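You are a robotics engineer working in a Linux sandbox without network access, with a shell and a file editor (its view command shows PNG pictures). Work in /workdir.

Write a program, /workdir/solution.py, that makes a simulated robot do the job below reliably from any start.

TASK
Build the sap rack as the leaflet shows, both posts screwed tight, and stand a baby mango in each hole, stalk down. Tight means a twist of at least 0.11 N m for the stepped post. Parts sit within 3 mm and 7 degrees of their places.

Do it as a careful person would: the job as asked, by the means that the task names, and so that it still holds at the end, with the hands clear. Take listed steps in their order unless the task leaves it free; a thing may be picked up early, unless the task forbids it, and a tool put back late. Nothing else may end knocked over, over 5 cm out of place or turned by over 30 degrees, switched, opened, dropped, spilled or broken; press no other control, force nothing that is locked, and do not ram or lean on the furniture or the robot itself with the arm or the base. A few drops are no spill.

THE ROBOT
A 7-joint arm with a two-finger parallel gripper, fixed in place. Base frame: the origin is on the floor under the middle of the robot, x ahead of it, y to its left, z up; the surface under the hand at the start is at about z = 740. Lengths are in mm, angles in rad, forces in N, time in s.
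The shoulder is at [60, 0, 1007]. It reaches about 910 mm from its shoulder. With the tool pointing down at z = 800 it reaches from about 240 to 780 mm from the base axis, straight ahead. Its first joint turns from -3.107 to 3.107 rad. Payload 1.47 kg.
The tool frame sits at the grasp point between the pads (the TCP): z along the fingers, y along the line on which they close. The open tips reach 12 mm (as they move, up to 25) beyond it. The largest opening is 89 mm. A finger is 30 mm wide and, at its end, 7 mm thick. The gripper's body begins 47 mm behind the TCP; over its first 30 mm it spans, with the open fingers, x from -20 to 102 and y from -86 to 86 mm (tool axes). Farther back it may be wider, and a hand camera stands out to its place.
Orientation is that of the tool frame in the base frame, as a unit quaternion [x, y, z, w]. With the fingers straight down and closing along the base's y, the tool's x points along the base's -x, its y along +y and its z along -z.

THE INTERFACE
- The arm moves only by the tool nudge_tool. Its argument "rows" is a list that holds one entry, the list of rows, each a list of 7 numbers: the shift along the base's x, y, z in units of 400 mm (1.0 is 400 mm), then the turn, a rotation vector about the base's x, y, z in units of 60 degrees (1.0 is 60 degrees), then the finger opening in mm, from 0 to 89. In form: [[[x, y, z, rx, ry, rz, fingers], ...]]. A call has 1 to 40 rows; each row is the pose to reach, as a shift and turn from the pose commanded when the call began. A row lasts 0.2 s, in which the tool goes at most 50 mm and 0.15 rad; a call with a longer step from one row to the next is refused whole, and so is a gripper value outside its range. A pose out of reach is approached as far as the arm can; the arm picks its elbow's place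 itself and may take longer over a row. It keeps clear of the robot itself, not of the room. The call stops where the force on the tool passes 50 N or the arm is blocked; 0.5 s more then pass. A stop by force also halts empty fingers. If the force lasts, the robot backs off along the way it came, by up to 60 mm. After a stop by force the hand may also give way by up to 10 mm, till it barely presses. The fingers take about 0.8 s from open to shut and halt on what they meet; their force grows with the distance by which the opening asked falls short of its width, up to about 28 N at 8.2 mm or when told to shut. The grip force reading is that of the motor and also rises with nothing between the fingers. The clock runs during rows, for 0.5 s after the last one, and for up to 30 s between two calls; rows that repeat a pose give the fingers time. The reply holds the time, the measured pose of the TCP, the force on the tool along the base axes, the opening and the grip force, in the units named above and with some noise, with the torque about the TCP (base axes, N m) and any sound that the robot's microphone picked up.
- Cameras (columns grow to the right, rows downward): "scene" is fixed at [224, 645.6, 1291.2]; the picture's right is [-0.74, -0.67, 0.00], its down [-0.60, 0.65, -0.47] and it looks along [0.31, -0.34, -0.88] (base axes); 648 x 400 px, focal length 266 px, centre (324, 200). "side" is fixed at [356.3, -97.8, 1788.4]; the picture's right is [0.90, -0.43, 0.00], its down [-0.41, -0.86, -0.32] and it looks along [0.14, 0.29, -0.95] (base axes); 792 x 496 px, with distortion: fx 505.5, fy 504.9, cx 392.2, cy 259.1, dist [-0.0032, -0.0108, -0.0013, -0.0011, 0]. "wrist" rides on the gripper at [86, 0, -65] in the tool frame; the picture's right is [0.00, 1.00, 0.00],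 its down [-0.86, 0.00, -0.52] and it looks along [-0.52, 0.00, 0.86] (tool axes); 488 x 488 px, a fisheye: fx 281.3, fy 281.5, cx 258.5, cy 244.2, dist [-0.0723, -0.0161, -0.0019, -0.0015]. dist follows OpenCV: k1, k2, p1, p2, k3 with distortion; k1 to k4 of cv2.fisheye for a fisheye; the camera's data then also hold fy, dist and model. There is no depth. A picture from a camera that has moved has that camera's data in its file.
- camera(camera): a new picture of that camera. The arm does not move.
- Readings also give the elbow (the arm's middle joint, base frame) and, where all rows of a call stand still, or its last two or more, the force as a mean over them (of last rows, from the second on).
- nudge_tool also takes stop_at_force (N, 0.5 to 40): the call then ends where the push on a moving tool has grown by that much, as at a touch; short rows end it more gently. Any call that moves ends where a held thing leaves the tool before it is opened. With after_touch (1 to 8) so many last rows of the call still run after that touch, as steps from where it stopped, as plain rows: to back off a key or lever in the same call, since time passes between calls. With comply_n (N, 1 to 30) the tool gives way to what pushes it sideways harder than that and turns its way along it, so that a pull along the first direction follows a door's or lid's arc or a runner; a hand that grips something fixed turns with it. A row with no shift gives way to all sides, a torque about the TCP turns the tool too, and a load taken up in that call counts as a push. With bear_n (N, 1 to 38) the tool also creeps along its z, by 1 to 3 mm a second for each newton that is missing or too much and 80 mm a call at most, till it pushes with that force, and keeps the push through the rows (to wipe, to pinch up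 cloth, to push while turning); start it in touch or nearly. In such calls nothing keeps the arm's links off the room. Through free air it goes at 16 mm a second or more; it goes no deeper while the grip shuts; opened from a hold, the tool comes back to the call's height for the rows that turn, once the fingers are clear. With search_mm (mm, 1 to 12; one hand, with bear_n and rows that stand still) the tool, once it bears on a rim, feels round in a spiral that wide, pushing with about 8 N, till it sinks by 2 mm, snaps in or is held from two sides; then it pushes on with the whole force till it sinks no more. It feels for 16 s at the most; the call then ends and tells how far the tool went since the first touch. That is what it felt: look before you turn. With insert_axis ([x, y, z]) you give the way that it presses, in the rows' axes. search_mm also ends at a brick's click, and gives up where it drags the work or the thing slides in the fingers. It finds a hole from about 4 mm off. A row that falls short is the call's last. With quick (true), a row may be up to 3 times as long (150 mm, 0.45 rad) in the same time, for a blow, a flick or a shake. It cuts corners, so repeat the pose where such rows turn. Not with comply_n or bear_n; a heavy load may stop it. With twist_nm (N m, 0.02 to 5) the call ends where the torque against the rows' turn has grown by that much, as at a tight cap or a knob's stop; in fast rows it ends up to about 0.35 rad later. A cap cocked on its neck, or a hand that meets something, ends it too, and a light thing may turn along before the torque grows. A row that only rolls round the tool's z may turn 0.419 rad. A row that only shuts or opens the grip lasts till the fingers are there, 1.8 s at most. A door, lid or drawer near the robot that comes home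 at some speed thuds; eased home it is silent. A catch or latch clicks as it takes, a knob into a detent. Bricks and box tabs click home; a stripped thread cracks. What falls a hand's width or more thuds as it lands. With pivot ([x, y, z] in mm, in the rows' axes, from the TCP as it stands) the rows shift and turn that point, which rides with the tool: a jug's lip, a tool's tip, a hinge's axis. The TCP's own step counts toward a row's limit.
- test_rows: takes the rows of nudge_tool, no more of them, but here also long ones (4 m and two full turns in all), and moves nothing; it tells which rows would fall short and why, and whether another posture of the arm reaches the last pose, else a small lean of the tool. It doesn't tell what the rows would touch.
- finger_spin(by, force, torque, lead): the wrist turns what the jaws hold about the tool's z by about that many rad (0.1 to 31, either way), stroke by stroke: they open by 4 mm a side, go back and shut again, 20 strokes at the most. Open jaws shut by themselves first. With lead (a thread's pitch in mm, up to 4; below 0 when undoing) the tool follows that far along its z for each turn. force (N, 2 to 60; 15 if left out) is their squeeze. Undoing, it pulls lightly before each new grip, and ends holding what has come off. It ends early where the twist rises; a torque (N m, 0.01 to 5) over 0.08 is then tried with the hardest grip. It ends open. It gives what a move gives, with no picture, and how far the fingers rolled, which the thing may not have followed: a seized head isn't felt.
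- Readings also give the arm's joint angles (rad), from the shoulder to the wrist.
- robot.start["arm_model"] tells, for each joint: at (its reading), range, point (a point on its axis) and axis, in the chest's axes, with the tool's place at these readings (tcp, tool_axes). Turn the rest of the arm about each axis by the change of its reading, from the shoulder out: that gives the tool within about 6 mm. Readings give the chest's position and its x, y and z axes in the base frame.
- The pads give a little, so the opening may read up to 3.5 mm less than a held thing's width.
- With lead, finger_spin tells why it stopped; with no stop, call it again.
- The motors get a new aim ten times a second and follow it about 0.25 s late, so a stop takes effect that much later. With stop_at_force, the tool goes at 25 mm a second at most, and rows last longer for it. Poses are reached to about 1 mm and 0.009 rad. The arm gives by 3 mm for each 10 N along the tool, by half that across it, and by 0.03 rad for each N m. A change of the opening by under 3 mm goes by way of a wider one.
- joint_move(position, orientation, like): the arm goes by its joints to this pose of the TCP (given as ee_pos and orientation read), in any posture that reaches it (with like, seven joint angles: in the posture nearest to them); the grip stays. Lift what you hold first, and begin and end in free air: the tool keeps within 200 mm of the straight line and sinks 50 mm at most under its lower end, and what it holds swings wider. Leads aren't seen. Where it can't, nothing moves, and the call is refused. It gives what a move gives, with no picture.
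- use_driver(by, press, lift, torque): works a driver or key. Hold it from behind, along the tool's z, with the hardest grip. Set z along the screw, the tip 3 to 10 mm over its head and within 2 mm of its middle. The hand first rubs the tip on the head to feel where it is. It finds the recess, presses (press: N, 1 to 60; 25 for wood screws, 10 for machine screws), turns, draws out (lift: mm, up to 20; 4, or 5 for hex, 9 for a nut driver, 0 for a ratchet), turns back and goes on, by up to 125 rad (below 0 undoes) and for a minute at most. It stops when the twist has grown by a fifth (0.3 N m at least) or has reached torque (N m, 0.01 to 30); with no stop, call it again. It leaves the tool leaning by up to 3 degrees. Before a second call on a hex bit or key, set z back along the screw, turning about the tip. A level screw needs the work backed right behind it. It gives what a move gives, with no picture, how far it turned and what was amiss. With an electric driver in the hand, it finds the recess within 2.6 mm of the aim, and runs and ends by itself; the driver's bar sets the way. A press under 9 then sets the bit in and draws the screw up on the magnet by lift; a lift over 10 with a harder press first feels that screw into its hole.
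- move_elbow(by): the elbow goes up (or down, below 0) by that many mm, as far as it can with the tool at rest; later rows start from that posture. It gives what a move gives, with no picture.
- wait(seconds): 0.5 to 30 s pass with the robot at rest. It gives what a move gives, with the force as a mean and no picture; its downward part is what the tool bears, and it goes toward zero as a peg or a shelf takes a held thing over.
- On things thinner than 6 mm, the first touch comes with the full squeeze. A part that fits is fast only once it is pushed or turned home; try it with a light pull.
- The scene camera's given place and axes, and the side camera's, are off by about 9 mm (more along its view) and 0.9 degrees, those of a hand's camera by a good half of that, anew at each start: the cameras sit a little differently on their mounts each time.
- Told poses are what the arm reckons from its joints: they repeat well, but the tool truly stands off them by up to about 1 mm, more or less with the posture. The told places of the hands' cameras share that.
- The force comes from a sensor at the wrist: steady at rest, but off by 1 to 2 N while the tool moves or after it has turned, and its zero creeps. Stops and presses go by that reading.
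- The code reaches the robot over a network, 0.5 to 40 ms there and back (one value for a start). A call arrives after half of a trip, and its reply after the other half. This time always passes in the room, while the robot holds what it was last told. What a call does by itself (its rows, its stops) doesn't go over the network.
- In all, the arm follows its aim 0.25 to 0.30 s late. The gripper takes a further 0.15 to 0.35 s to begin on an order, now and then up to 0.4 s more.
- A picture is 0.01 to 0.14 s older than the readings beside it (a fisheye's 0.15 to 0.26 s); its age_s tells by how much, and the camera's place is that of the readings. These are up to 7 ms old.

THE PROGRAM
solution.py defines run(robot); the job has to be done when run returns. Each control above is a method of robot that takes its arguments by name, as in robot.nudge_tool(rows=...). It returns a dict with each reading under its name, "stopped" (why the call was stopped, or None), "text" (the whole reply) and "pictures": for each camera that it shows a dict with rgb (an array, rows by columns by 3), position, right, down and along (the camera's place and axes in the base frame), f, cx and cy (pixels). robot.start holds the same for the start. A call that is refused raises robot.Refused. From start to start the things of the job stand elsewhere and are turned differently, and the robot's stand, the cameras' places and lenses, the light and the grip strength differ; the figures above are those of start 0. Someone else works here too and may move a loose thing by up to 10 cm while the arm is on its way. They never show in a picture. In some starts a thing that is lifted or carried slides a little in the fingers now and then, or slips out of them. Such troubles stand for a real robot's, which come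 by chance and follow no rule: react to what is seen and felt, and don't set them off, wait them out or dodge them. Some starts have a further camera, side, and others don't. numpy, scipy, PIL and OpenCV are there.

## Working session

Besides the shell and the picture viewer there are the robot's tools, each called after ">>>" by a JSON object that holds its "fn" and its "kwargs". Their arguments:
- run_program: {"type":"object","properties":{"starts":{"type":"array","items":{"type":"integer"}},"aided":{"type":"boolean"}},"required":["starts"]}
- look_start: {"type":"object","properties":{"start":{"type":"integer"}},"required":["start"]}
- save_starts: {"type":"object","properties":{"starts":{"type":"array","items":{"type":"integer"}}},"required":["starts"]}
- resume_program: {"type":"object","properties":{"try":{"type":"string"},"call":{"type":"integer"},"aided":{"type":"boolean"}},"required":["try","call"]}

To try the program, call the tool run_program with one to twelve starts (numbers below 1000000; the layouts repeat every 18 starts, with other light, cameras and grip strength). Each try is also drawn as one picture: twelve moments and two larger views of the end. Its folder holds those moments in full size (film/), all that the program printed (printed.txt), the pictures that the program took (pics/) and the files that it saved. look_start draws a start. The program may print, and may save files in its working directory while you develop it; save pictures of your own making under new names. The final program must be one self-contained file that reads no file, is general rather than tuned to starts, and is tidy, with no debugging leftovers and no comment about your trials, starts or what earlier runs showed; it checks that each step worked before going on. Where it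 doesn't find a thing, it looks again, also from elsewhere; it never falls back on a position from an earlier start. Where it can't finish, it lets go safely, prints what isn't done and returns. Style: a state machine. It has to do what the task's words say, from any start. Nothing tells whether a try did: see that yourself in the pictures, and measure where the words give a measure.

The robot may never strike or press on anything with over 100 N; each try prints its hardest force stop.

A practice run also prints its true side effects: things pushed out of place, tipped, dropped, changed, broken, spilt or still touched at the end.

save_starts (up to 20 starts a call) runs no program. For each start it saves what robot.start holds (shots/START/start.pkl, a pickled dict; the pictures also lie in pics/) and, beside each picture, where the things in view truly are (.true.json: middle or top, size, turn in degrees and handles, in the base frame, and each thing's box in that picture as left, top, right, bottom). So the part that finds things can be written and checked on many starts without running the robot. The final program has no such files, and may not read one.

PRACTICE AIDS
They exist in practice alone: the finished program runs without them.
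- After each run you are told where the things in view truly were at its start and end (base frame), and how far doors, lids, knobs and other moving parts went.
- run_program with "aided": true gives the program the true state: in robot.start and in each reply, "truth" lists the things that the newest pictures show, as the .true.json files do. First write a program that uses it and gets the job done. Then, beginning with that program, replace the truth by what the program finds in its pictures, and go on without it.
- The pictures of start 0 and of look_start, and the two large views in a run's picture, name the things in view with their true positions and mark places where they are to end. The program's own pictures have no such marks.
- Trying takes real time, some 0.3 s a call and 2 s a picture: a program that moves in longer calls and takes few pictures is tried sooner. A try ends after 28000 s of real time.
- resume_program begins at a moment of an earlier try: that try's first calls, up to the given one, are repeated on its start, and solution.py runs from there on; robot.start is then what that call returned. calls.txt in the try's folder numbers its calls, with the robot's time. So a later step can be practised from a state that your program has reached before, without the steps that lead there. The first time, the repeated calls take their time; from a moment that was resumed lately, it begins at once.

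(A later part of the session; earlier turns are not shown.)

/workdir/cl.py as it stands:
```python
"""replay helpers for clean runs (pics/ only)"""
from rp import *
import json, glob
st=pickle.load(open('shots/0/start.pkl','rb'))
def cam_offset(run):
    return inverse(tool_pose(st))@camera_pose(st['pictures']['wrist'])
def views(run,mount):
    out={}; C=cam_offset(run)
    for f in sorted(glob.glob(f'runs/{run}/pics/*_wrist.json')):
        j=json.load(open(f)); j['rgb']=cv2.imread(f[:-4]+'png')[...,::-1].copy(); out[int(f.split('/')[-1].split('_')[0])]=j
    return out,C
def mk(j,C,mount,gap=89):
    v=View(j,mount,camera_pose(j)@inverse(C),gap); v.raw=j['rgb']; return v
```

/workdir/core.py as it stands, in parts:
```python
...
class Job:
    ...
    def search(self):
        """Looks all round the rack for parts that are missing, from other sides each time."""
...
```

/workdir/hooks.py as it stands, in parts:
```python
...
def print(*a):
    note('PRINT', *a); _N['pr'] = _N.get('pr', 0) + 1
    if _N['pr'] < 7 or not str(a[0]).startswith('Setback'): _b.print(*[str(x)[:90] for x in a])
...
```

>>> {"fn": "run_program", "kwargs": {"starts": [616098,161077,486302,61467,966760,593981,492953,620327,64500,666001,921135,616581], "aided": false}}

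```text
start 616098: the program ran to its end; ended at 978 s after 535 calls; force stops 0; side effects: none; picture: runs/046_start616098/film.png
truly, at the start (base frame, mm): rest rail middle [392.0, 308.0, 765.0], turned -45.0 degrees; guide rail middle [566.0, 481.0, 765.0], turned -45.0 degrees; baby mango middle [317.0, 710.0, 771.0], turned -37.0 degrees; baby mango middle [198.0, 661.0, 771.0], turned 50.0 degrees; baby mango middle [166.0, 538.0, 771.0], turned 127.0 degrees; baby mango middle [830.0, 346.0, 763.0], turned -141.0 degrees; baby mango middle [651.0, 81.0, 771.0], turned -57.0 degrees; stepped post middle [97.0, 617.0, 799.0], turned 119.0 degrees; stepped post middle [709.0, 207.0, 799.0], turned -162.0 degrees; drip tray middle [474.0, 389.0, 756.0], turned -45.0 degrees; sap rack board middle [474.0, 389.0, 749.0], turned -45.0 degrees
truly, at the end (base frame, mm): rest rail middle [473.0, 388.0, 783.0], turned -45.0 degrees; guide rail middle [474.0, 389.0, 841.0], turned -45.0 degrees; baby mango middle [529.0, 334.0, 821.0], turned -47.0 degrees; baby mango middle [365.0, 495.0, 820.0], turned -58.0 degrees; baby mango middle [419.0, 442.0, 821.0], turned -45.0 degrees; baby mango middle [583.0, 281.0, 821.0], turned -51.0 degrees; baby mango middle [473.0, 389.0, 821.0], turned -53.0 degrees; stepped post middle [326.0, 535.0, 803.0], turned 107.0 degrees; stepped post middle [621.0, 242.0, 803.0], turned -142.0 degrees; drip tray middle [474.0, 389.0, 756.0], turned -45.0 degrees; sap rack board middle [474.0, 389.0, 749.0], turned -45.0 degrees; sap rack leaflet middle [641.0, 679.0, 873.0], turned -51.0 degrees
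The sap rack is built and filled.

start 161077: the program ran to its end; ended at 1161 s after 671 calls; force stops 0; side effects: none; picture: runs/046_start161077/film.png
truly, at the start (base frame, mm): rest rail middle [357.0, 272.0, 765.0], turned -45.0 degrees; guide rail middle [530.0, 446.0, 765.0], turned -45.0 degrees; baby mango middle [282.0, 675.0, 771.0], turned -37.0 degrees; baby mango middle [163.0, 625.0, 771.0], turned 50.0 degrees; baby mango middle [130.0, 502.0, 771.0], turned 127.0 degrees; baby mango middle [754.0, 191.0, 771.0], turned 140.0 degrees; baby mango middle [616.0, 46.0, 771.0], turned -57.0 degrees; stepped post middle [471.0, 778.0, 791.0], turned -113.0 degrees; stepped post middle [694.0, 81.0, 799.0], turned 146.0 degrees; drip tray middle [438.0, 354.0, 756.0], turned -45.0 degrees; sap rack board middle [438.0, 354.0, 749.0], turned -45.0 degrees
truly, at the end (base frame, mm): rest rail middle [438.0, 354.0, 783.0], turned -45.0 degrees; guide rail middle [438.0, 354.0, 841.0], turned -45.0 degrees; baby mango middle [493.0, 300.0, 820.0], turned -21.0 degrees; baby mango middle [329.0, 460.0, 821.0], turned -39.0 degrees; baby mango middle [440.0, 353.0, 820.0], turned -95.0 degrees; baby mango middle [547.0, 246.0, 820.0], turned -79.0 degrees; baby mango middle [383.0, 408.0, 820.0], turned -39.0 degrees; stepped post middle [291.0, 500.0, 803.0], turned -127.0 degrees; stepped post middle [585.0, 206.0, 803.0], turned 165.0 degrees; drip tray middle [438.0, 353.0, 756.0], turned -45.0 degrees; sap rack board middle [438.0, 354.0, 749.0], turned -45.0 degrees; sap rack leaflet middle [695.0, 581.0, 873.0], turned -40.0 degrees
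Setback: the baby mango slipped out.
The sap rack is built and filled.

start 486302: the program ran to its end; ended at 1163 s after 689 calls; force stops 0; side effects: none; picture: runs/046_start486302/film.png
truly, at the start (base frame, mm): rest rail middle [397.0, 182.0, 762.0], turned 142.0 degrees; guide rail middle [566.0, 410.0, 765.0], turned -45.0 degrees; baby mango middle [317.0, 640.0, 771.0], turned -37.0 degrees; baby mango middle [198.0, 590.0, 771.0], turned 50.0 degrees; baby mango middle [166.0, 467.0, 771.0], turned 127.0 degrees; baby mango middle [789.0, 156.0, 771.0], turned 140.0 degrees; baby mango middle [651.0, 11.0, 771.0], turned -57.0 degrees; stepped post middle [93.0, 687.0, 753.0], turned -166.0 degrees; stepped post middle [565.0, -26.0, 799.0], turned 40.0 degrees
truly, at the end (base frame, mm): rest rail middle [473.0, 318.0, 783.0], turned 135.0 degrees; guide rail middle [473.0, 318.0, 841.0], turned -45.0 degrees; baby mango middle [526.0, 263.0, 821.0], turned -45.0 degrees; baby mango middle [474.0, 317.0, 820.0], turned -25.0 degrees; baby mango middle [364.0, 425.0, 820.0], turned -44.0 degrees; baby mango middle [580.0, 210.0, 820.0], turned -9.0 degrees; baby mango middle [419.0, 371.0, 820.0], turned -60.0 degrees; stepped post middle [326.0, 464.0, 803.0], turned -31.0 degrees; stepped post middle [620.0, 171.0, 803.0], turned 55.0 degrees; drip tray middle [473.0, 318.0, 756.0], turned -45.0 degrees; sap rack board middle [474.0, 318.0, 749.0], turned -45.0 degrees; sap rack leaflet middle [718.0, 548.0, 873.0], turned -44.0 degrees
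The sap rack is built and filled.

start 61467: the program ran to its end; ended at 1060 s after 594 calls; force stops 0; side effects: none; picture: runs/046_start61467/film.png
truly, at the start (base frame, mm): rest rail middle [345.0, -60.0, 765.0], turned -90.0 degrees; guide rail middle [590.0, -60.0, 765.0], turned -90.0 degrees; baby mango middle [577.0, 278.0, 771.0], turned -82.0 degrees; baby mango middle [457.0, 327.0, 771.0], turned 5.0 degrees; baby mango middle [348.0, 263.0, 771.0], turned 82.0 degrees; baby mango middle [568.0, -398.0, 771.0], turned 95.0 degrees; baby mango middle [368.0, -403.0, 771.0], turned -102.0 degrees; stepped post middle [286.0, 151.0, 799.0], turned 5.0 degrees; stepped post middle [482.0, -479.0, 799.0], turned -50.0 degrees; drip tray middle [460.0, -60.0, 756.0], turned -90.0 degrees; sap rack board middle [460.0, -60.0, 749.0], turned -90.0 degrees; sap rack leaflet middle [782.0, 19.0, 873.0], turned -96.0 degrees
truly, at the end (base frame, mm): rest rail middle [460.0, -60.0, 783.0], turned -90.0 degrees; guide rail middle [461.0, -60.0, 841.0], turned -90.0 degrees; baby mango middle [460.0, -134.0, 820.0], turned 35.0 degrees; baby mango middle [460.0, -59.0, 820.0], turned 122.0 degrees; baby mango middle [461.0, 92.0, 820.0], turned -135.0 degrees; baby mango middle [461.0, -211.0, 821.0], turned 95.0 degrees; baby mango middle [461.0, 17.0, 820.0], turned 80.0 degrees; stepped post middle [460.0, 148.0, 803.0], turned -24.0 degrees; stepped post middle [460.0, -268.0, 803.0], turned -17.0 degrees; drip tray middle [460.0, -60.0, 756.0], turned -90.0 degrees; sap rack board middle [460.0, -60.0, 749.0], turned -90.0 degrees; sap rack leaflet middle [782.0, 19.0, 873.0], turned -96.0 degrees
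The sap rack is built and filled.

start 966760: the program ran to its end; ended at 1100 s after 639 calls; force stops 0; side effects: none; picture: runs/046_start966760/film.png
truly, at the start (base frame, mm): rest rail middle [357.0, 202.0, 765.0], turned -45.0 degrees; guide rail middle [530.0, 375.0, 765.0], turned -45.0 degrees; baby mango middle [282.0, 604.0, 771.0], turned -37.0 degrees; baby mango middle [163.0, 555.0, 771.0], turned 50.0 degrees; baby mango middle [131.0, 432.0, 771.0], turned 127.0 degrees; baby mango middle [754.0, 120.0, 771.0], turned 140.0 degrees; baby mango middle [616.0, -25.0, 771.0], turned -57.0 degrees; stepped post middle [351.0, 708.0, 753.0], turned 127.0 degrees; stepped post middle [785.0, 282.0, 791.0], turned 100.0 degrees; drip tray middle [438.0, 283.0, 756.0], turned -45.0 degrees; sap rack board middle [438.0, 283.0, 749.0], turned -45.0 degrees; sap rack leaflet middle [588.0, 591.0, 873.0], turned -46.0 degrees
truly, at the end (base frame, mm): rest rail middle [437.0, 283.0, 783.0], turned -45.0 degrees; guide rail middle [438.0, 283.0, 841.0], turned -45.0 degrees; baby mango middle [492.0, 228.0, 820.0], turned 11.0 degrees; baby mango middle [437.0, 284.0, 820.0], turned -40.0 degrees; baby mango middle [331.0, 390.0, 820.0], turned -98.0 degrees; baby mango middle [545.0, 174.0, 820.0], turned -47.0 degrees; baby mango middle [383.0, 336.0, 820.0], turned -55.0 degrees; stepped post middle [291.0, 430.0, 803.0], turned 126.0 degrees; stepped post middle [585.0, 136.0, 803.0], turned 85.0 degrees; drip tray middle [438.0, 283.0, 756.0], turned -45.0 degrees; sap rack board middle [438.0, 283.0, 749.0], turned -45.0 degrees; sap rack leaflet middle [588.0, 591.0, 873.0], turned -46.0 degrees
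The sap rack is built and filled.

start 593981: the program ran to its end; ended at 1185 s after 703 calls; force stops 0; side effects: none; picture: runs/046_start593981/film.png
truly, at the start (base frame, mm): rest rail middle [395.0, -60.0, 765.0], turned -90.0 degrees; guide rail middle [640.0, -60.0, 765.0], turned -90.0 degrees; baby mango middle [718.0, 299.0, 766.0], turned -6.0 degrees; baby mango middle [507.0, 327.0, 771.0], turned 5.0 degrees; baby mango middle [397.0, 263.0, 771.0], turned 82.0 degrees; baby mango middle [719.0, -358.0, 765.0], turned -29.0 degrees; baby mango middle [418.0, -403.0, 771.0], turned -102.0 degrees; stepped post middle [617.0, 271.0, 799.0], turned -53.0 degrees; stepped post middle [581.0, -494.0, 799.0], turned -144.0 degrees; drip tray middle [510.0, -60.0, 756.0], turned -90.0 degrees
truly, at the end (base frame, mm): rest rail middle [509.0, -61.0, 783.0], turned -90.0 degrees; guide rail middle [508.0, -60.0, 841.0], turned -90.0 degrees; baby mango middle [509.0, -137.0, 820.0], turned -50.0 degrees; baby mango middle [509.0, -62.0, 820.0], turned -44.0 degrees; baby mango middle [509.0, 90.0, 820.0], turned -133.0 degrees; baby mango middle [510.0, -214.0, 820.0], turned -71.0 degrees; baby mango middle [508.0, 15.0, 820.0], turned 67.0 degrees; stepped post middle [508.0, 148.0, 803.0], turned -52.0 degrees; stepped post middle [509.0, -268.0, 803.0], turned -113.0 degrees; drip tray middle [509.0, -60.0, 756.0], turned -90.0 degrees; sap rack board middle [510.0, -60.0, 749.0], turned -90.0 degrees; sap rack leaflet middle [813.0, 32.0, 873.0], turned -93.0 degrees
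The sap rack is built and filled.

start 492953: the program ran to its end; ended at 1200 s after 699 calls; force stops 0; side effects: none; picture: runs/046_start492953/film.png
truly, at the start (base frame, mm): rest rail middle [345.0, 90.0, 765.0], turned -90.0 degrees; guide rail middle [590.0, 90.0, 765.0], turned -90.0 degrees; baby mango middle [666.0, 469.0, 765.0], turned -34.0 degrees; baby mango middle [457.0, 477.0, 771.0], turned 5.0 degrees; baby mango middle [348.0, 413.0, 771.0], turned 82.0 degrees; baby mango middle [568.0, -248.0, 771.0], turned 95.0 degrees; baby mango middle [368.0, -253.0, 771.0], turned -102.0 degrees; stepped post middle [442.0, 398.0, 799.0], turned 67.0 degrees; stepped post middle [733.0, -217.0, 791.0], turned -16.0 degrees; drip tray middle [460.0, 90.0, 756.0], turned -90.0 degrees; sap rack board middle [460.0, 90.0, 749.0], turned -90.0 degrees
truly, at the end (base frame, mm): rest rail middle [458.0, 90.0, 783.0], turned -90.0 degrees; guide rail middle [459.0, 90.0, 841.0], turned 90.0 degrees; baby mango middle [458.0, -62.0, 820.0], turned 93.0 degrees; baby mango middle [458.0, 15.0, 820.0], turned 54.0 degrees; baby mango middle [459.0, 166.0, 821.0], turned -109.0 degrees; baby mango middle [459.0, 90.0, 820.0], turned 114.0 degrees; baby mango middle [457.0, 242.0, 820.0], turned 52.0 degrees; stepped post middle [458.0, 298.0, 803.0], turned 70.0 degrees; stepped post middle [459.0, -118.0, 803.0], turned 54.0 degrees; drip tray middle [458.0, 90.0, 756.0], turned -90.0 degrees; sap rack board middle [460.0, 90.0, 749.0], turned -90.0 degrees; sap rack leaflet middle [771.0, 40.0, 873.0], turned -85.0 degrees
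Setback: a move ended early (stopped in row 8: the held thing left the tool; the commanded pose is now the measured one).
The sap rack is built and filled.

start 620327: the program ran to its end; ended at 912 s after 496 calls; force stops 0; side effects: none; picture: runs/046_start620327/film.png
truly, at the start (base frame, mm): rest rail middle [345.0, -60.0, 765.0], turned -90.0 degrees; guide rail middle [590.0, -60.0, 765.0], turned -90.0 degrees; baby mango middle [666.0, 328.0, 765.0], turned -42.0 degrees; baby mango middle [457.0, 327.0, 771.0], turned 5.0 degrees; baby mango middle [347.0, 263.0, 771.0], turned 82.0 degrees; baby mango middle [667.0, -372.0, 763.0], turned -113.0 degrees; baby mango middle [368.0, -403.0, 771.0], turned -102.0 degrees; stepped post middle [469.0, 261.0, 799.0], turned -152.0 degrees; stepped post middle [403.0, -506.0, 799.0], turned 49.0 degrees; drip tray middle [460.0, -60.0, 756.0], turned -90.0 degrees; sap rack board middle [460.0, -60.0, 749.0], turned -90.0 degrees; folded orange t-shirt middle [693.0, 558.0, 769.0], turned -89.0 degrees; folded orange t-shirt middle [687.0, 563.0, 750.0], turned -91.0 degrees
truly, at the end (base frame, mm): rest rail middle [460.0, -62.0, 783.0], turned -90.0 degrees; guide rail middle [459.0, -62.0, 841.0], turned -90.0 degrees; baby mango middle [460.0, -136.0, 821.0], turned 98.0 degrees; baby mango middle [459.0, 14.0, 820.0], turned 53.0 degrees; baby mango middle [459.0, -62.0, 820.0], turned 87.0 degrees; baby mango middle [460.0, -214.0, 821.0], turned -102.0 degrees; baby mango middle [460.0, 91.0, 820.0], turned 57.0 degrees; stepped post middle [460.0, 147.0, 803.0], turned -148.0 degrees; stepped post middle [460.0, -269.0, 803.0], turned 82.0 degrees; drip tray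 middle [460.0, -61.0, 756.0], turned -90.0 degrees; sap rack board middle [460.0, -60.0, 749.0], turned -90.0 degrees; sap rack leaflet middle [785.0, -24.0, 873.0], turned -95.0 degrees
The sap rack is built and filled.

start 64500: the program ran to its end; ended at 975 s after 525 calls; force stops 0; side effects: none; picture: runs/046_start64500/film.png
truly, at the start (base frame, mm): rest rail middle [428.0, 272.0, 765.0], turned -45.0 degrees; guide rail middle [601.0, 446.0, 765.0], turned -45.0 degrees; baby mango middle [401.0, 762.0, 764.0], turned -13.0 degrees; baby mango middle [233.0, 625.0, 771.0], turned 50.0 degrees; baby mango middle [201.0, 502.0, 771.0], turned 127.0 degrees; baby mango middle [881.0, 282.0, 765.0], turned 54.0 degrees; baby mango middle [686.0, 46.0, 771.0], turned -57.0 degrees; stepped post middle [130.0, 573.0, 799.0], turned -163.0 degrees; stepped post middle [593.0, 35.0, 799.0], turned -45.0 degrees
truly, at the end (base frame, mm): rest rail middle [509.0, 352.0, 783.0], turned -45.0 degrees; guide rail middle [509.0, 353.0, 841.0], turned -45.0 degrees; baby mango middle [616.0, 244.0, 821.0], turned -9.0 degrees; baby mango middle [402.0, 459.0, 820.0], turned -95.0 degrees; baby mango middle [508.0, 353.0, 820.0], turned -61.0 degrees; baby mango middle [564.0, 298.0, 821.0], turned -92.0 degrees; baby mango middle [456.0, 407.0, 820.0], turned -90.0 degrees; stepped post middle [361.0, 500.0, 803.0], turned -179.0 degrees; stepped post middle [656.0, 206.0, 803.0], turned -26.0 degrees; drip tray middle [508.0, 353.0, 756.0], turned -45.0 degrees; sap rack board middle [509.0, 354.0, 749.0], turned -45.0 degrees; sap rack leaflet middle [740.0, 575.0, 873.0], turned -39.0 degrees
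The sap rack is built and filled.

start 666001: the program ran to its end; ended at 966 s after 545 calls; force stops 0; side effects: none; picture: runs/046_start666001/film.png
truly, at the start (base frame, mm): rest rail middle [428.0, 131.0, 765.0], turned -45.0 degrees; guide rail middle [601.0, 304.0, 765.0], turned -45.0 degrees; baby mango middle [353.0, 534.0, 771.0], turned -37.0 degrees; baby mango middle [233.0, 484.0, 771.0], turned 50.0 degrees; baby mango middle [201.0, 361.0, 771.0], turned 127.0 degrees; baby mango middle [824.0, 50.0, 771.0], turned 140.0 degrees; baby mango middle [686.0, -96.0, 771.0], turned -57.0 degrees; stepped post middle [322.0, 150.0, 799.0], turned -154.0 degrees; stepped post middle [576.0, -95.0, 799.0], turned -177.0 degrees
truly, at the end (base frame, mm): rest rail middle [509.0, 211.0, 783.0], turned -45.0 degrees; guide rail middle [510.0, 211.0, 841.0], turned -45.0 degrees; baby mango middle [509.0, 210.0, 820.0], turned -48.0 degrees; baby mango middle [562.0, 157.0, 821.0], turned -45.0 degrees; baby mango middle [617.0, 102.0, 820.0], turned -95.0 degrees; baby mango middle [402.0, 318.0, 820.0], turned -50.0 degrees; baby mango middle [457.0, 266.0, 820.0], turned -91.0 degrees; stepped post middle [362.0, 359.0, 803.0], turned -136.0 degrees; stepped post middle [656.0, 64.0, 803.0], turned -160.0 degrees; drip tray middle [509.0, 211.0, 756.0], turned -45.0 degrees; sap rack board middle [509.0, 212.0, 749.0], turned -45.0 degrees; sap rack leaflet middle [768.0, 388.0, 873.0], turned -41.0 degrees
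Setback: the baby mango slipped out.
The sap rack is built and filled.

start 921135: the program ran to its end; ended at 1201 s after 692 calls; force stops 0; side effects: none; picture: runs/046_start921135/film.png
truly, at the start (base frame, mm): rest rail middle [345.0, -210.0, 765.0], turned -90.0 degrees; guide rail middle [590.0, -210.0, 765.0], turned -90.0 degrees; baby mango middle [577.0, 128.0, 771.0], turned -82.0 degrees; baby mango middle [457.0, 177.0, 771.0], turned 5.0 degrees; baby mango middle [348.0, 113.0, 771.0], turned 82.0 degrees; baby mango middle [681.0, -502.0, 763.0], turned 86.0 degrees; baby mango middle [367.0, -553.0, 771.0], turned -102.0 degrees; stepped post middle [465.0, 99.0, 799.0], turned -110.0 degrees; stepped post middle [529.0, -499.0, 799.0], turned 94.0 degrees; drip tray middle [460.0, -210.0, 756.0], turned -90.0 degrees; sap rack board middle [460.0, -210.0, 749.0], turned -90.0 degrees
truly, at the end (base frame, mm): rest rail middle [457.0, -210.0, 783.0], turned -90.0 degrees; guide rail middle [457.0, -209.0, 841.0], turned -90.0 degrees; baby mango middle [457.0, -211.0, 820.0], turned -33.0 degrees; baby mango middle [458.0, -363.0, 821.0], turned -87.0 degrees; baby mango middle [457.0, -134.0, 820.0], turned 104.0 degrees; baby mango middle [457.0, -58.0, 821.0], turned 83.0 degrees; baby mango middle [457.0, -286.0, 820.0], turned -98.0 degrees; stepped post middle [456.0, -2.0, 803.0], turned -121.0 degrees; stepped post middle [458.0, -418.0, 803.0], turned 97.0 degrees; drip tray middle [457.0, -210.0, 756.0], turned -90.0 degrees; sap rack board middle [460.0, -210.0, 749.0], turned -90.0 degrees; sap rack leaflet middle [779.0, -169.0, 873.0], turned -86.0 degrees
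Setback: the baby mango slipped out.
The sap rack is built and filled.

start 616581: the program ran to its end; ended at 1092 s after 637 calls; force stops 0; side effects: none; picture: runs/046_start616581/film.png
truly, at the start (base frame, mm): rest rail middle [227.0, 278.0, 765.0], turned 140.0 degrees; guide rail middle [424.0, 481.0, 765.0], turned -45.0 degrees; baby mango middle [176.0, 710.0, 771.0], turned -37.0 degrees; baby mango middle [57.0, 661.0, 771.0], turned 50.0 degrees; baby mango middle [24.0, 538.0, 771.0], turned 127.0 degrees; baby mango middle [647.0, 227.0, 771.0], turned 140.0 degrees; baby mango middle [510.0, 81.0, 771.0], turned -57.0 degrees; stepped post middle [121.0, 786.0, 799.0], turned 72.0 degrees; stepped post middle [614.0, 163.0, 799.0], turned -88.0 degrees; drip tray middle [332.0, 389.0, 756.0], turned -45.0 degrees; sap rack board middle [332.0, 389.0, 749.0], turned -45.0 degrees
truly, at the end (base frame, mm): rest rail middle [331.0, 390.0, 783.0], turned -45.0 degrees; guide rail middle [331.0, 390.0, 841.0], turned -44.0 degrees; baby mango middle [439.0, 283.0, 820.0], turned -28.0 degrees; baby mango middle [331.0, 389.0, 820.0], turned -44.0 degrees; baby mango middle [278.0, 442.0, 821.0], turned -26.0 degrees; baby mango middle [384.0, 337.0, 820.0], turned 96.0 degrees; baby mango middle [223.0, 495.0, 820.0], turned 99.0 degrees; stepped post middle [183.0, 536.0, 803.0], turned 31.0 degrees; stepped post middle [479.0, 244.0, 803.0], turned -69.0 degrees; drip tray middle [331.0, 390.0, 756.0], turned -45.0 degrees; sap rack board middle [332.0, 389.0, 749.0], turned -45.0 degrees; sap rack leaflet middle [494.0, 692.0, 873.0], turned -50.0 degrees
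The sap rack is built and filled.
```

```bash
cd /workdir; cat t65.py; for s in 161077 666001 921135 492953; do echo "== $s"; cat runs/046_start$s/printed.txt; ls runs/046_start$s/pics | wc -l; done; ls runs/046_start161077/film; cat runs/046_start161077/pics/$(ls runs/046_start161077/pics | grep json | tail -1)
```

```text
from cl import *
run=sys.argv[1]; P,C=views(run,None); N=sorted(P)[1:]
calls=[l.split() for l in open(f'runs/{run}/calls.txt')]
cams=[(int(c[0]),float(c[1])) for c in calls if c[3]=='camera']
print(len(N),len(cams))
lo,hi=float(sys.argv[2]),float(sys.argv[3]); ims=[]
for n,(k,t) in zip(N,cams):
    if lo<=t<=hi:
        T=camera_pose(P[n])@inverse(C); im=cv2.resize(P[n]['rgb'],(244,244),interpolation=cv2.INTER_AREA)
        cv2.putText(im,f'{n} {t:.0f}s',(2,12),0,0.45,(255,255,0),1); cv2.putText(im,str(T[:3,3].round().astype(int)),(2,238),0,0.45,(255,0,0),1); ims.append(im)
show(ims,8)
== 161077
Setback: the baby mango slipped out.
The sap rack is built and filled.
268
== 666001
Setback: the baby mango slipped out.
The sap rack is built and filled.
228
== 921135
Setback: the baby mango slipped out.
The sap rack is built and filled.
276
== 492953
Setback: a move ended early (stopped in row 8: the held thing left the tool; the commanded pose is now the measured one).
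The sap rack is built and filled.
290
00_0s.png
01_27s.png
02_50s.png
03_110s.png
04_192s.png
05_256s.png
06_318s.png
07_474s.png
08_587s.png
09_805s.png
10_993s.png
11_1161s.png
{"position": [439.2, 398.0, 990.1], "right": [-0.4988, -0.8667, 0.0003], "down": [-0.5773, 0.3326, 0.7458], "along": [-0.6464, 0.3719, -0.6662], "f": 281.3, "cx": 258.5, "cy": 244.2, "fy": 281.5, "dist": [-0.0723, -0.0161, -0.0019, -0.0015], "model": "fisheye", "age_s": 0.251}
```

```bash
cd /workdir && for s in 161077 666001 921135 492953; do echo "== $s"; python3 - $s <<'E'
import sys
C=[l.split() for l in open(f'runs/046_start{sys.argv[1]}/calls.txt')]
m={'nudge_tool':'n','joint_move':'j','wait':'','camera':'C','finger_spin':'S'}
out='';last=0
for c in C:
    t=float(c[1])
    if t-last>50: out+=f'\n[{c[0]} {t:.0f}s] '; last=t
    out+=m.get(c[3],'?')
print(out)
E
done
```

```text
== 161077
njCjCjCjCjCjjCjjCjjCjCj
[33 50s] CnjCjCnjCnCnn
[51 100s] nnCjCnnnnnnnnnnnnnnn
[73 192s] SSnnnjCjCnjCjjCnj
[94 243s] jjjCnCnnnnCjjjjCnnnnnnnjjCjCnjC
[132 294s] nCnnnnCjCnnnnnnnnnnnnnnn
[159 404s] SnnnjCjCnjCjCnjCnCnnnnCjCnnn
[195 455s] nnnnnjCjCnjCjCnjCnCnnnnCjC
[229 505s] nnnnnnnnjCjCnjCjCnjCnCnnn
[261 556s] nCjjjjCnnnnnnnjjCjCnjCjCnjC
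[295 606s] nCnnnnCjjjjjCnnnnnnnjCjjCn
[327 656s] jCnCnnnnnnjCjCnjCnCnnnnnn
[361 707s] nnnnnjCjCnjCjCnjCnCnnnnCjjj
[396 758s] CnnnnnnnjCjjCnjCnCnnnnnnnn
[429 810s] nnnjCjCnjCnCnnnnnnnnnjCjC
[461 863s] njCjCnjCnCnnnnCjjCnnnnnnn
[493 913s] jCjjCnjCnCnnnnnnnjCjCjjCnjjjC
[531 965s] jCnjCjCnjCnCnnnnCjjCnnn
[562 1018s] nnnnjjCjCnjCnCnnnnnnnnnnnjC
[596 1070s] jCnjCjCnjCjCnjCnCnnnnnnnnnn
[632 1121s] njCjCnjCjCnjCjCnjCjCnjCjCn
== 666001
njCjCjCjCjCjjCjCjCjCjC
[33 68s] njCjCnjCnCnnnnCjCnnnnnnnnnn
[66 174s] SSnnnjCjCnjCjCnjCnC
[91 228s] nnnnCjCnnnnnnnnnn
[110 330s] SnnnjCjCnjCjCnjCnCnnnnCjCnnn
[146 387s] nnnnjCjCnjCjCnjCnCnnnnCjCnnnn
[183 438s] nnnjCjCnjCjCnjCnCnnnnCjjjC
[218 489s] nnnnnnnjCjjCnjCjCnjCnCnn
[249 540s] nnCjjjCnnnnnnnjCjCnjCjCnjC
[282 592s] nCnnnnCjjjCnnnnnnnjCjjCnjC
[315 643s] nCnnnnnnnnnnnjCjCnjCjCnjCnC
[351 695s] nnnnCjjjjjCnnnnnnnjCjCnjjjjC
[385 747s] jCnjCnCnnnnnnCjjjjCnnnnnnnjCj
[422 797s] CnjjCnCnnnnCjjjjCnnnnnnnj
[453 848s] jCjCnjCnCnnnnnnnnnnnjCjCnjCj
[490 898s] CnjCjCnjCjCnjCjCnjCnCnnnnnnnjC
[531 951s] jCjCnjCjCn
== 921135
njCjCjCjCjCjjCjCjCjCjC
[33 74s] njCjCnjCnCnnnnCjCnnnnnnnnnn
[66 182s] SSnnnjCjCnjCjCnjCnC
[91 233s] nnnnCjCnnnnnnnnnnnnnnnnn
[117 351s] SnnnjCjCnjCjCnjCnCnnnnCjCnnn
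[153 404s] nnnnjCjCnjCjCnjCnCnnnnCjCnnnn
[190 455s] nnnjCjCnjCjCnjjCnCnnnnCjj
[223 507s] jjCnnnnnnnjCjCnjCjCnjCnCnn
[256 558s] nnCjjjCnnnnnnnjCjjjjCnjCnCn
[290 610s] nnnnnnnnjCjCnjCjCnjCnCnnn
[323 660s] nCjjjjCnnnnnnnjCjjCnjCnCnn
[356 712s] nnnnnnjCjCjCnjCjjjCnjjCnCnn
[391 763s] nnnnnnnnnjCjCnjCnCnnnnnnn
[423 814s] nnnnjCjCnjCjCnjjCnCnnnnCjj
[457 865s] jCnnnnnnnjCjCnjCnCnnnnnnn
[488 917s] nnjCjCnjCjCnjCnCnnnnCjjjjCnn
[525 968s] nnnnnjCjCnjjjjjjCnCnnnnCjjjjC
[561 1019s] nnnnnnnjCjCnjCjCnjCnCnnnnn
[594 1069s] nnnnjCjCnjCnCnnnnnnnnnnnjC
[627 1122s] jCnjCjCnjCnCnnnnnnnnnjCjCnjC
[664 1172s] jCnjCjCnjCjCnjCjCn
== 492953
njCjCjCjCjCjjCjjCjjCjCjC
[35 70s] njCjCnjCnCnnnnCjCnnnnnnnnnn
[68 177s] SSnnnjCjCnjCjjCnj
[89 228s] jjjCnCnnnnCjjjCnnnnnnnjCjjCnjCnC
[129 281s] nnnnCjCnnnnnnnnnn
[148 371s] SSnnnjCjCnjCjCnjCnC
[173 424s] nnnnCjCnnnnnnnjCjCnjCjCnjCnC
[209 478s] nnnnnnjCjCjCnjCjC
[231 528s] njCnCnnnnCjjjCnnnnnnnjCjCnjC
[266 581s] jCnjjCnCnnnnCjjjjCjCnnnnnn
[299 631s] njCjCnjCjCnjjCnCnnnnCjjjjCn
[335 683s] nnnnnnjjCjCnjCnCnnnnnnnnnjC
[368 735s] jCnjCjCnjCnCnnnnCjjjCnnnn
[401 785s] nnnjCjCnjCjCnjCnCnnnnCjjCn
[436 837s] nnnnnnjCjCnjCnCnnnnnnnnnnnj
[469 888s] CjCnjjjCjCnjjCnCnnnnCjjjjCn
[505 939s] nnnnnnjCjCnjCnCnnnnCjjjCnnn
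[539 992s] nnnnjCjCnjCjCnjCnCnnnnnnnnn
[574 1043s] nnjCjCnjCjCnjCjCnjCnCnnnnnn
[611 1093s] nnnnnjCjCnjCjCnjCjCnjCjCnjCnCn
[651 1144s] nnnnnnnnnnjCjCnjCjCnjCjCnjCjCnjC
[694 1197s] jCn
```

```bash
cd /workdir && python3 t65.py 046_start161077 912 985 && cp v/a.png v/s1.png; python3 t65.py 046_start666001 915 970 && cp v/a.png v/s2.png; python3 t65.py 046_start921135 690 770 && cp v/a.png v/s3.png; python3 t65.py 046_start492953 455 560 && cp v/a.png v/s4.png; python3 -c "
import cv2,numpy as np
I=[cv2.imread(f'v/s{k}.png') for k in (1,2,3,4)]; print([i.shape for i in I])"
```

```text
131 131
111 111
135 135
142 142
[(488, 1952, 3), (488, 1952, 3), (488, 1952, 3), (488, 1952, 3)]
```

View /workdir/v/s1.png

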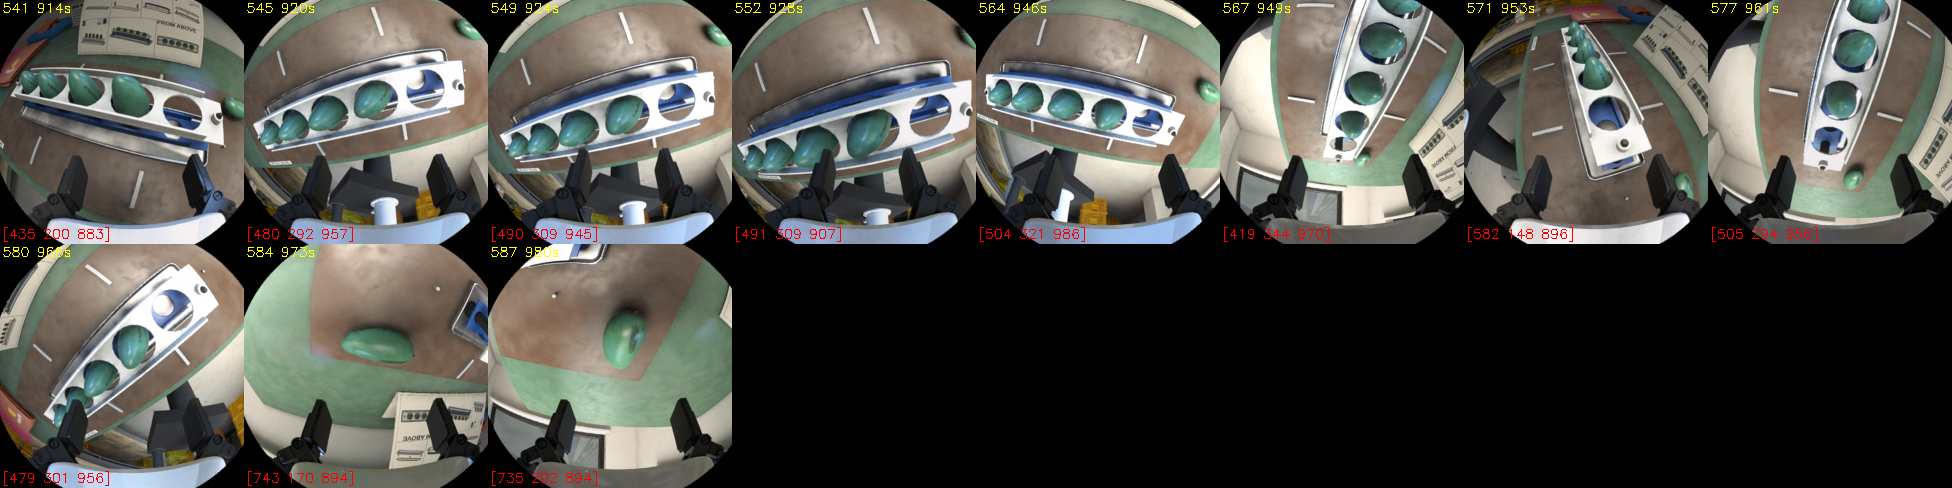

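View /workdir/v/s4.png

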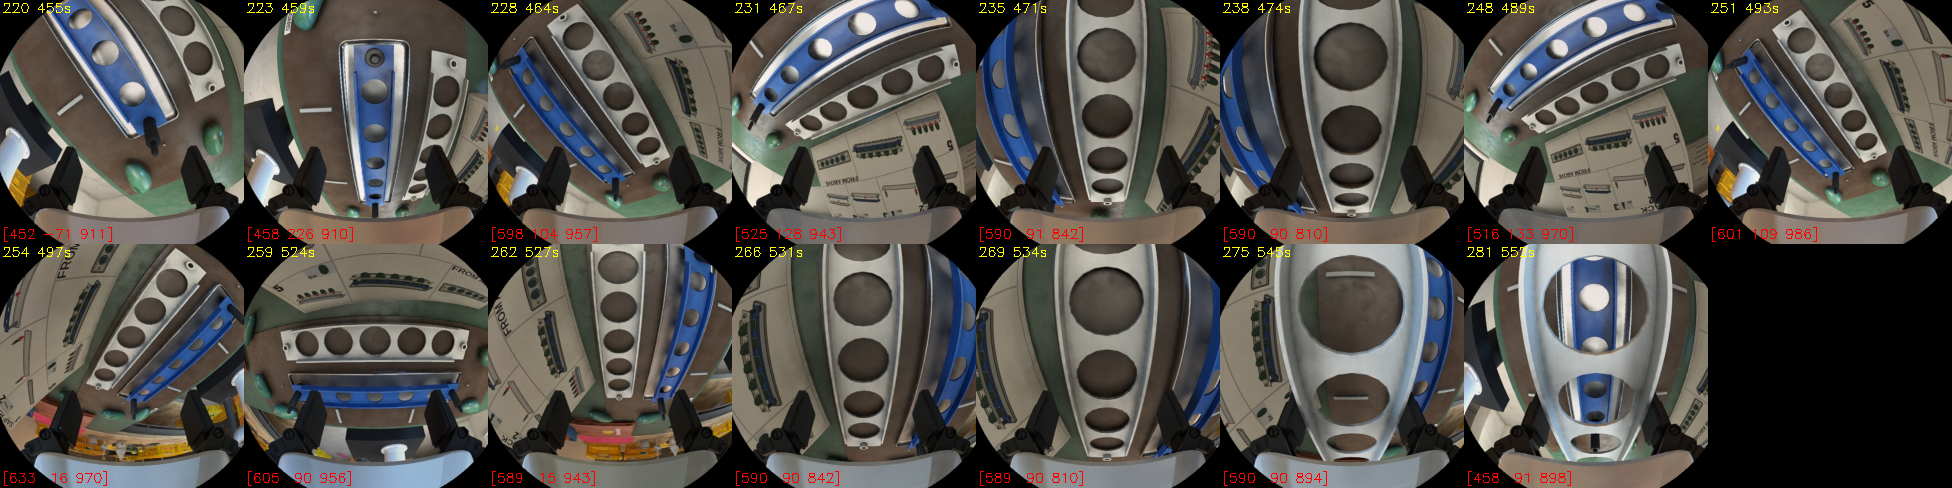

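View /workdir/v/s2.png

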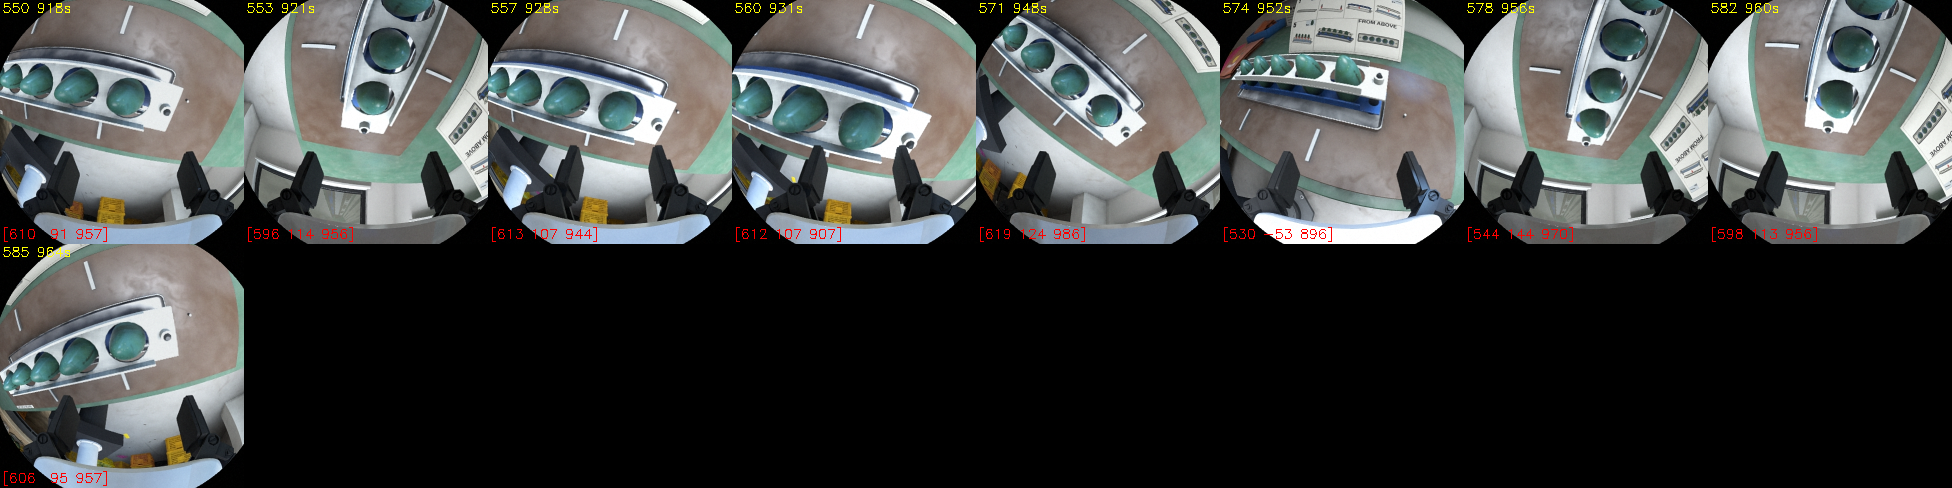

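View /workdir/v/s3.png

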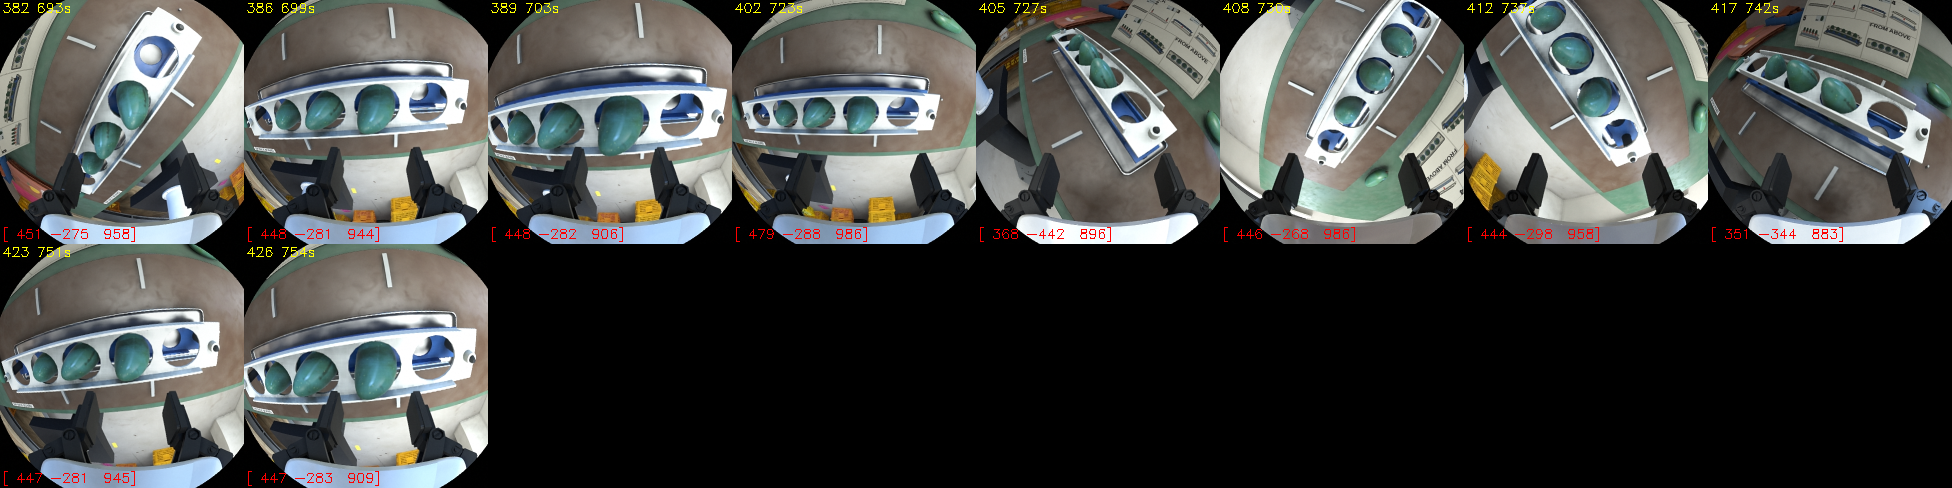

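```bash
cd /workdir && grep -n "def pinch" -A22 src/e_arm.py; python3 - <<'E'
import glob,re
# straighten logs of run 044: grip force and gap through the moves
n=0
for f in sorted(glob.glob('runs/044*/log.txt')):
    L=open(f).read().split('\n')
    for i,l in enumerate(L):
        if l.startswith('== straighten'):
            pre=[x for x in L[i-6:i] if ' nudge_' in x][-1]
            seq=[pre]+[x for x in L[i+1:i+6] if ' nudge_' in x][:4]
            print(f.split('/')[1][9:],' '.join(re.search(r' g([\d.]+/[\d.]+)',x).group(1)+('!' if 'left' in x else '') for x in seq), 'z',re.search(r'\[([^\]]*)\]',pre).group(1).split()[2])
E
```

```text
123:    def pinch(self, width):
124-        """Grips a soft thing of about this width gently, in one stroke if that is enough."""
125-        opening = width - 6
126-        for _ in range(6):
127-            if abs(opening - self.opening) < 3.2:       # the fingers make a smaller change only with a jerk
128-                self.fingers(opening + 7)
129-            self.fingers(opening)
130-            self.call('wait', seconds=0.5)
131-            if self.squeeze > 6.3:
132-                break
133-            opening -= (9.3 - self.squeeze) / 2.3
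134-
135-    def look(self):
136-        self.call('wait', seconds=0.5)
137-        return View(self.robot.camera(camera='wrist')['pictures']['wrist'], self.mount, self.pose, self.gap)
181041 45.4/8.0 45.4/7.6 45.4/7.5 45.4/7.3 45.4/8.0 z 859.7
181523 45.1/9.0 44.8/8.5 44.8/8.5 44.8/8.1 44.8/8.1 z 859.3
181523 46.4/6.7 45.1/4.6 45.1/3.6 44.8/3.9 45.1/4.1 z 859.8
181523 44.8/8.4 44.5/7.4 44.5/7.6 44.5/7.2 44.5/7.5 z 860.3
181523 45.4/7.0 44.8/6.3 44.5/4.8 44.5/5.3 44.5/4.2 z 860.
181523 45.1/11.0 45.1/10.5 45.1/10.4 45.1/10.5 45.1/10.2 z 859.2
181523 40.0/10.8 40.0/11.4 40.0/10.8 40.0/11.8 40.0/11.1 z 865.4
351886 44.8/6.5 44.8/6.7 44.8/7.0 44.8/6.9 44.8/7.2 z 860.7
351886 44.0/6.7 44.3/6.9 44.0/6.8 44.0/7.0 44.0/6.7 z 864.4
351886 44.0/8.6 44.0/9.5 44.0/9.0 44.0/9.6 44.0/9.0 z 861.1
590029 42.9/8.2 42.9/7.9 42.9/8.5 42.9/8.5 42.9/8.2 z 863.8
590029 45.5/7.9 45.5/7.1 45.5/7.4 45.5/7.2 45.5/7.3 z 860.4
645766 43.9/9.3 43.9/9.5 43.9/9.0 43.9/9.3 43.9/9.5 z 860.6
645766 43.9/6.5 43.9/6.4 43.9/5.9 43.9/7.7 43.9/7.3 z 861.2
645766 42.5/7.9 42.5/8.1 42.5/8.1 42.5/8.0 42.5/7.4 z 862.2
645766 43.2/8.4 43.2/8.9 43.2/8.7 43.2/8.2 43.2/8.2 z 865.5
651826 43.5/9.5 43.5/9.5 43.5/9.5 43.5/9.4 43.5/9.4 z 863.5
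651826 43.5/7.3 43.5/6.7 43.5/5.8 43.5/5.5 43.5/6.1 z 862.6
651826 46.0/6.1 46.0/7.6 46.0/7.7 46.0/7.9 46.0/7.5 z 859.4
651826 44.5/6.4 44.5/6.5 44.5/6.5 44.5/6.7 44.5/6.9 z 862.4
738078 43.2/9.6 43.2/9.5 43.2/10.2 43.2/9.2 43.2/9.3 z 862.3
738078 43.9/10.7 44.5/10.8 44.5/10.5 44.5/10.2 43.9/10.4 z 861.5
738078 43.9/7.6 43.9/7.5 43.9/7.5 43.9/7.8 43.9/7.4 z 863.8
738078 43.7/6.9 43.7/6.9 43.7/6.8 43.7/7.1 43.7/7.1 z 860.8
738078 42.4/8.3 42.4/8.3 42.4/7.8 42.4/8.3 42.4/8.4 z 862.
738078 45.5/6.7 45.5/7.1 45.5/7.5 45.5/7.2 45.5/7.0 z 860.8
862255 45.6/7.7 45.6/8.0 45.6/7.8 45.6/7.2 45.6/7.4 z 860.3
862255 44.5/8.0 44.5/7.6 44.5/7.4 44.5/7.7 44.5/7.4 z 862.6
862255 44.5/6.3 44.5/6.8 44.5/7.0 44.5/6.9 44.5/6.7 z 860.4
862255 44.5/9.2 44.5/8.9 44.5/9.0 44.5/9.0 44.5/9.2 z 861.7
862255 42.8/8.0 42.8/8.4 42.8/8.2 42.8/8.1 42.8/8.0 z 861.2
907221 46.0/7.0 45.6/5.2 45.1/3.9 44.7/3.7 44.7/3.2 z 859.7
907221 43.7/7.4 43.7/7.7 43.7/7.4 43.7/7.8 43.7/7.7 z 860.2
93374 41.5/8.3 41.5/7.8 41.5/9.0 41.5/7.8 41.5/8.0 z 864.1
93374 45.2/7.7 45.2/7.5 45.2/7.8 45.2/7.6 45.2/7.8 z 860.9
937193 46.5/8.0 46.5/7.3 46.5/7.7 46.5/7.7 46.5/7.3 z 859.4
937193 45.3/6.1 45.3/7.1 45.3/6.4 45.3/6.6 45.3/6.2 z 861.7
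937193 44.7/9.9 44.7/9.4 44.7/9.2 44.7/9.1 44.7/9.5 z 861.9
937193 45.3/9.9 44.7/9.4 44.7/8.9 44.7/8.7 44.7/8.6 z 860.6
937193 44.1/6.0 44.1/6.3 44.1/6.2 44.1/6.0 44.1/5.6 z 864.4
937193 44.7/10.1 44.7/9.5 44.7/10.0 44.7/10.3 44.7/9.6 z 861.9
937193 43.5/10.3 43.5/9.7 43.5/10.3 43.5/9.7 43.5/9.7 z 862.6
99536 45.6/9.2 45.2/8.3 45.2/7.7 45.2/8.1 45.2/7.9 z 859.6
99536 44.4/9.7 44.4/9.5 44.4/9.7 44.4/9.7 44.4/9.0 z 862.
99536 44.0/10.6 44.0/10.5 44.0/10.9 44.0/10.3 44.0/11.1 z 861.4
99536 46.4/5.6 46.4/3.5! 46.0/2.1 z 860.3
99536 45.6/7.7 45.2/6.7 45.2/6.9 45.2/6.8 45.2/6.1 z 860.4
99536 42.8/6.6 42.8/6.1 42.8/6.1 42.8/6.4 42.8/6.6 z 862.4
```

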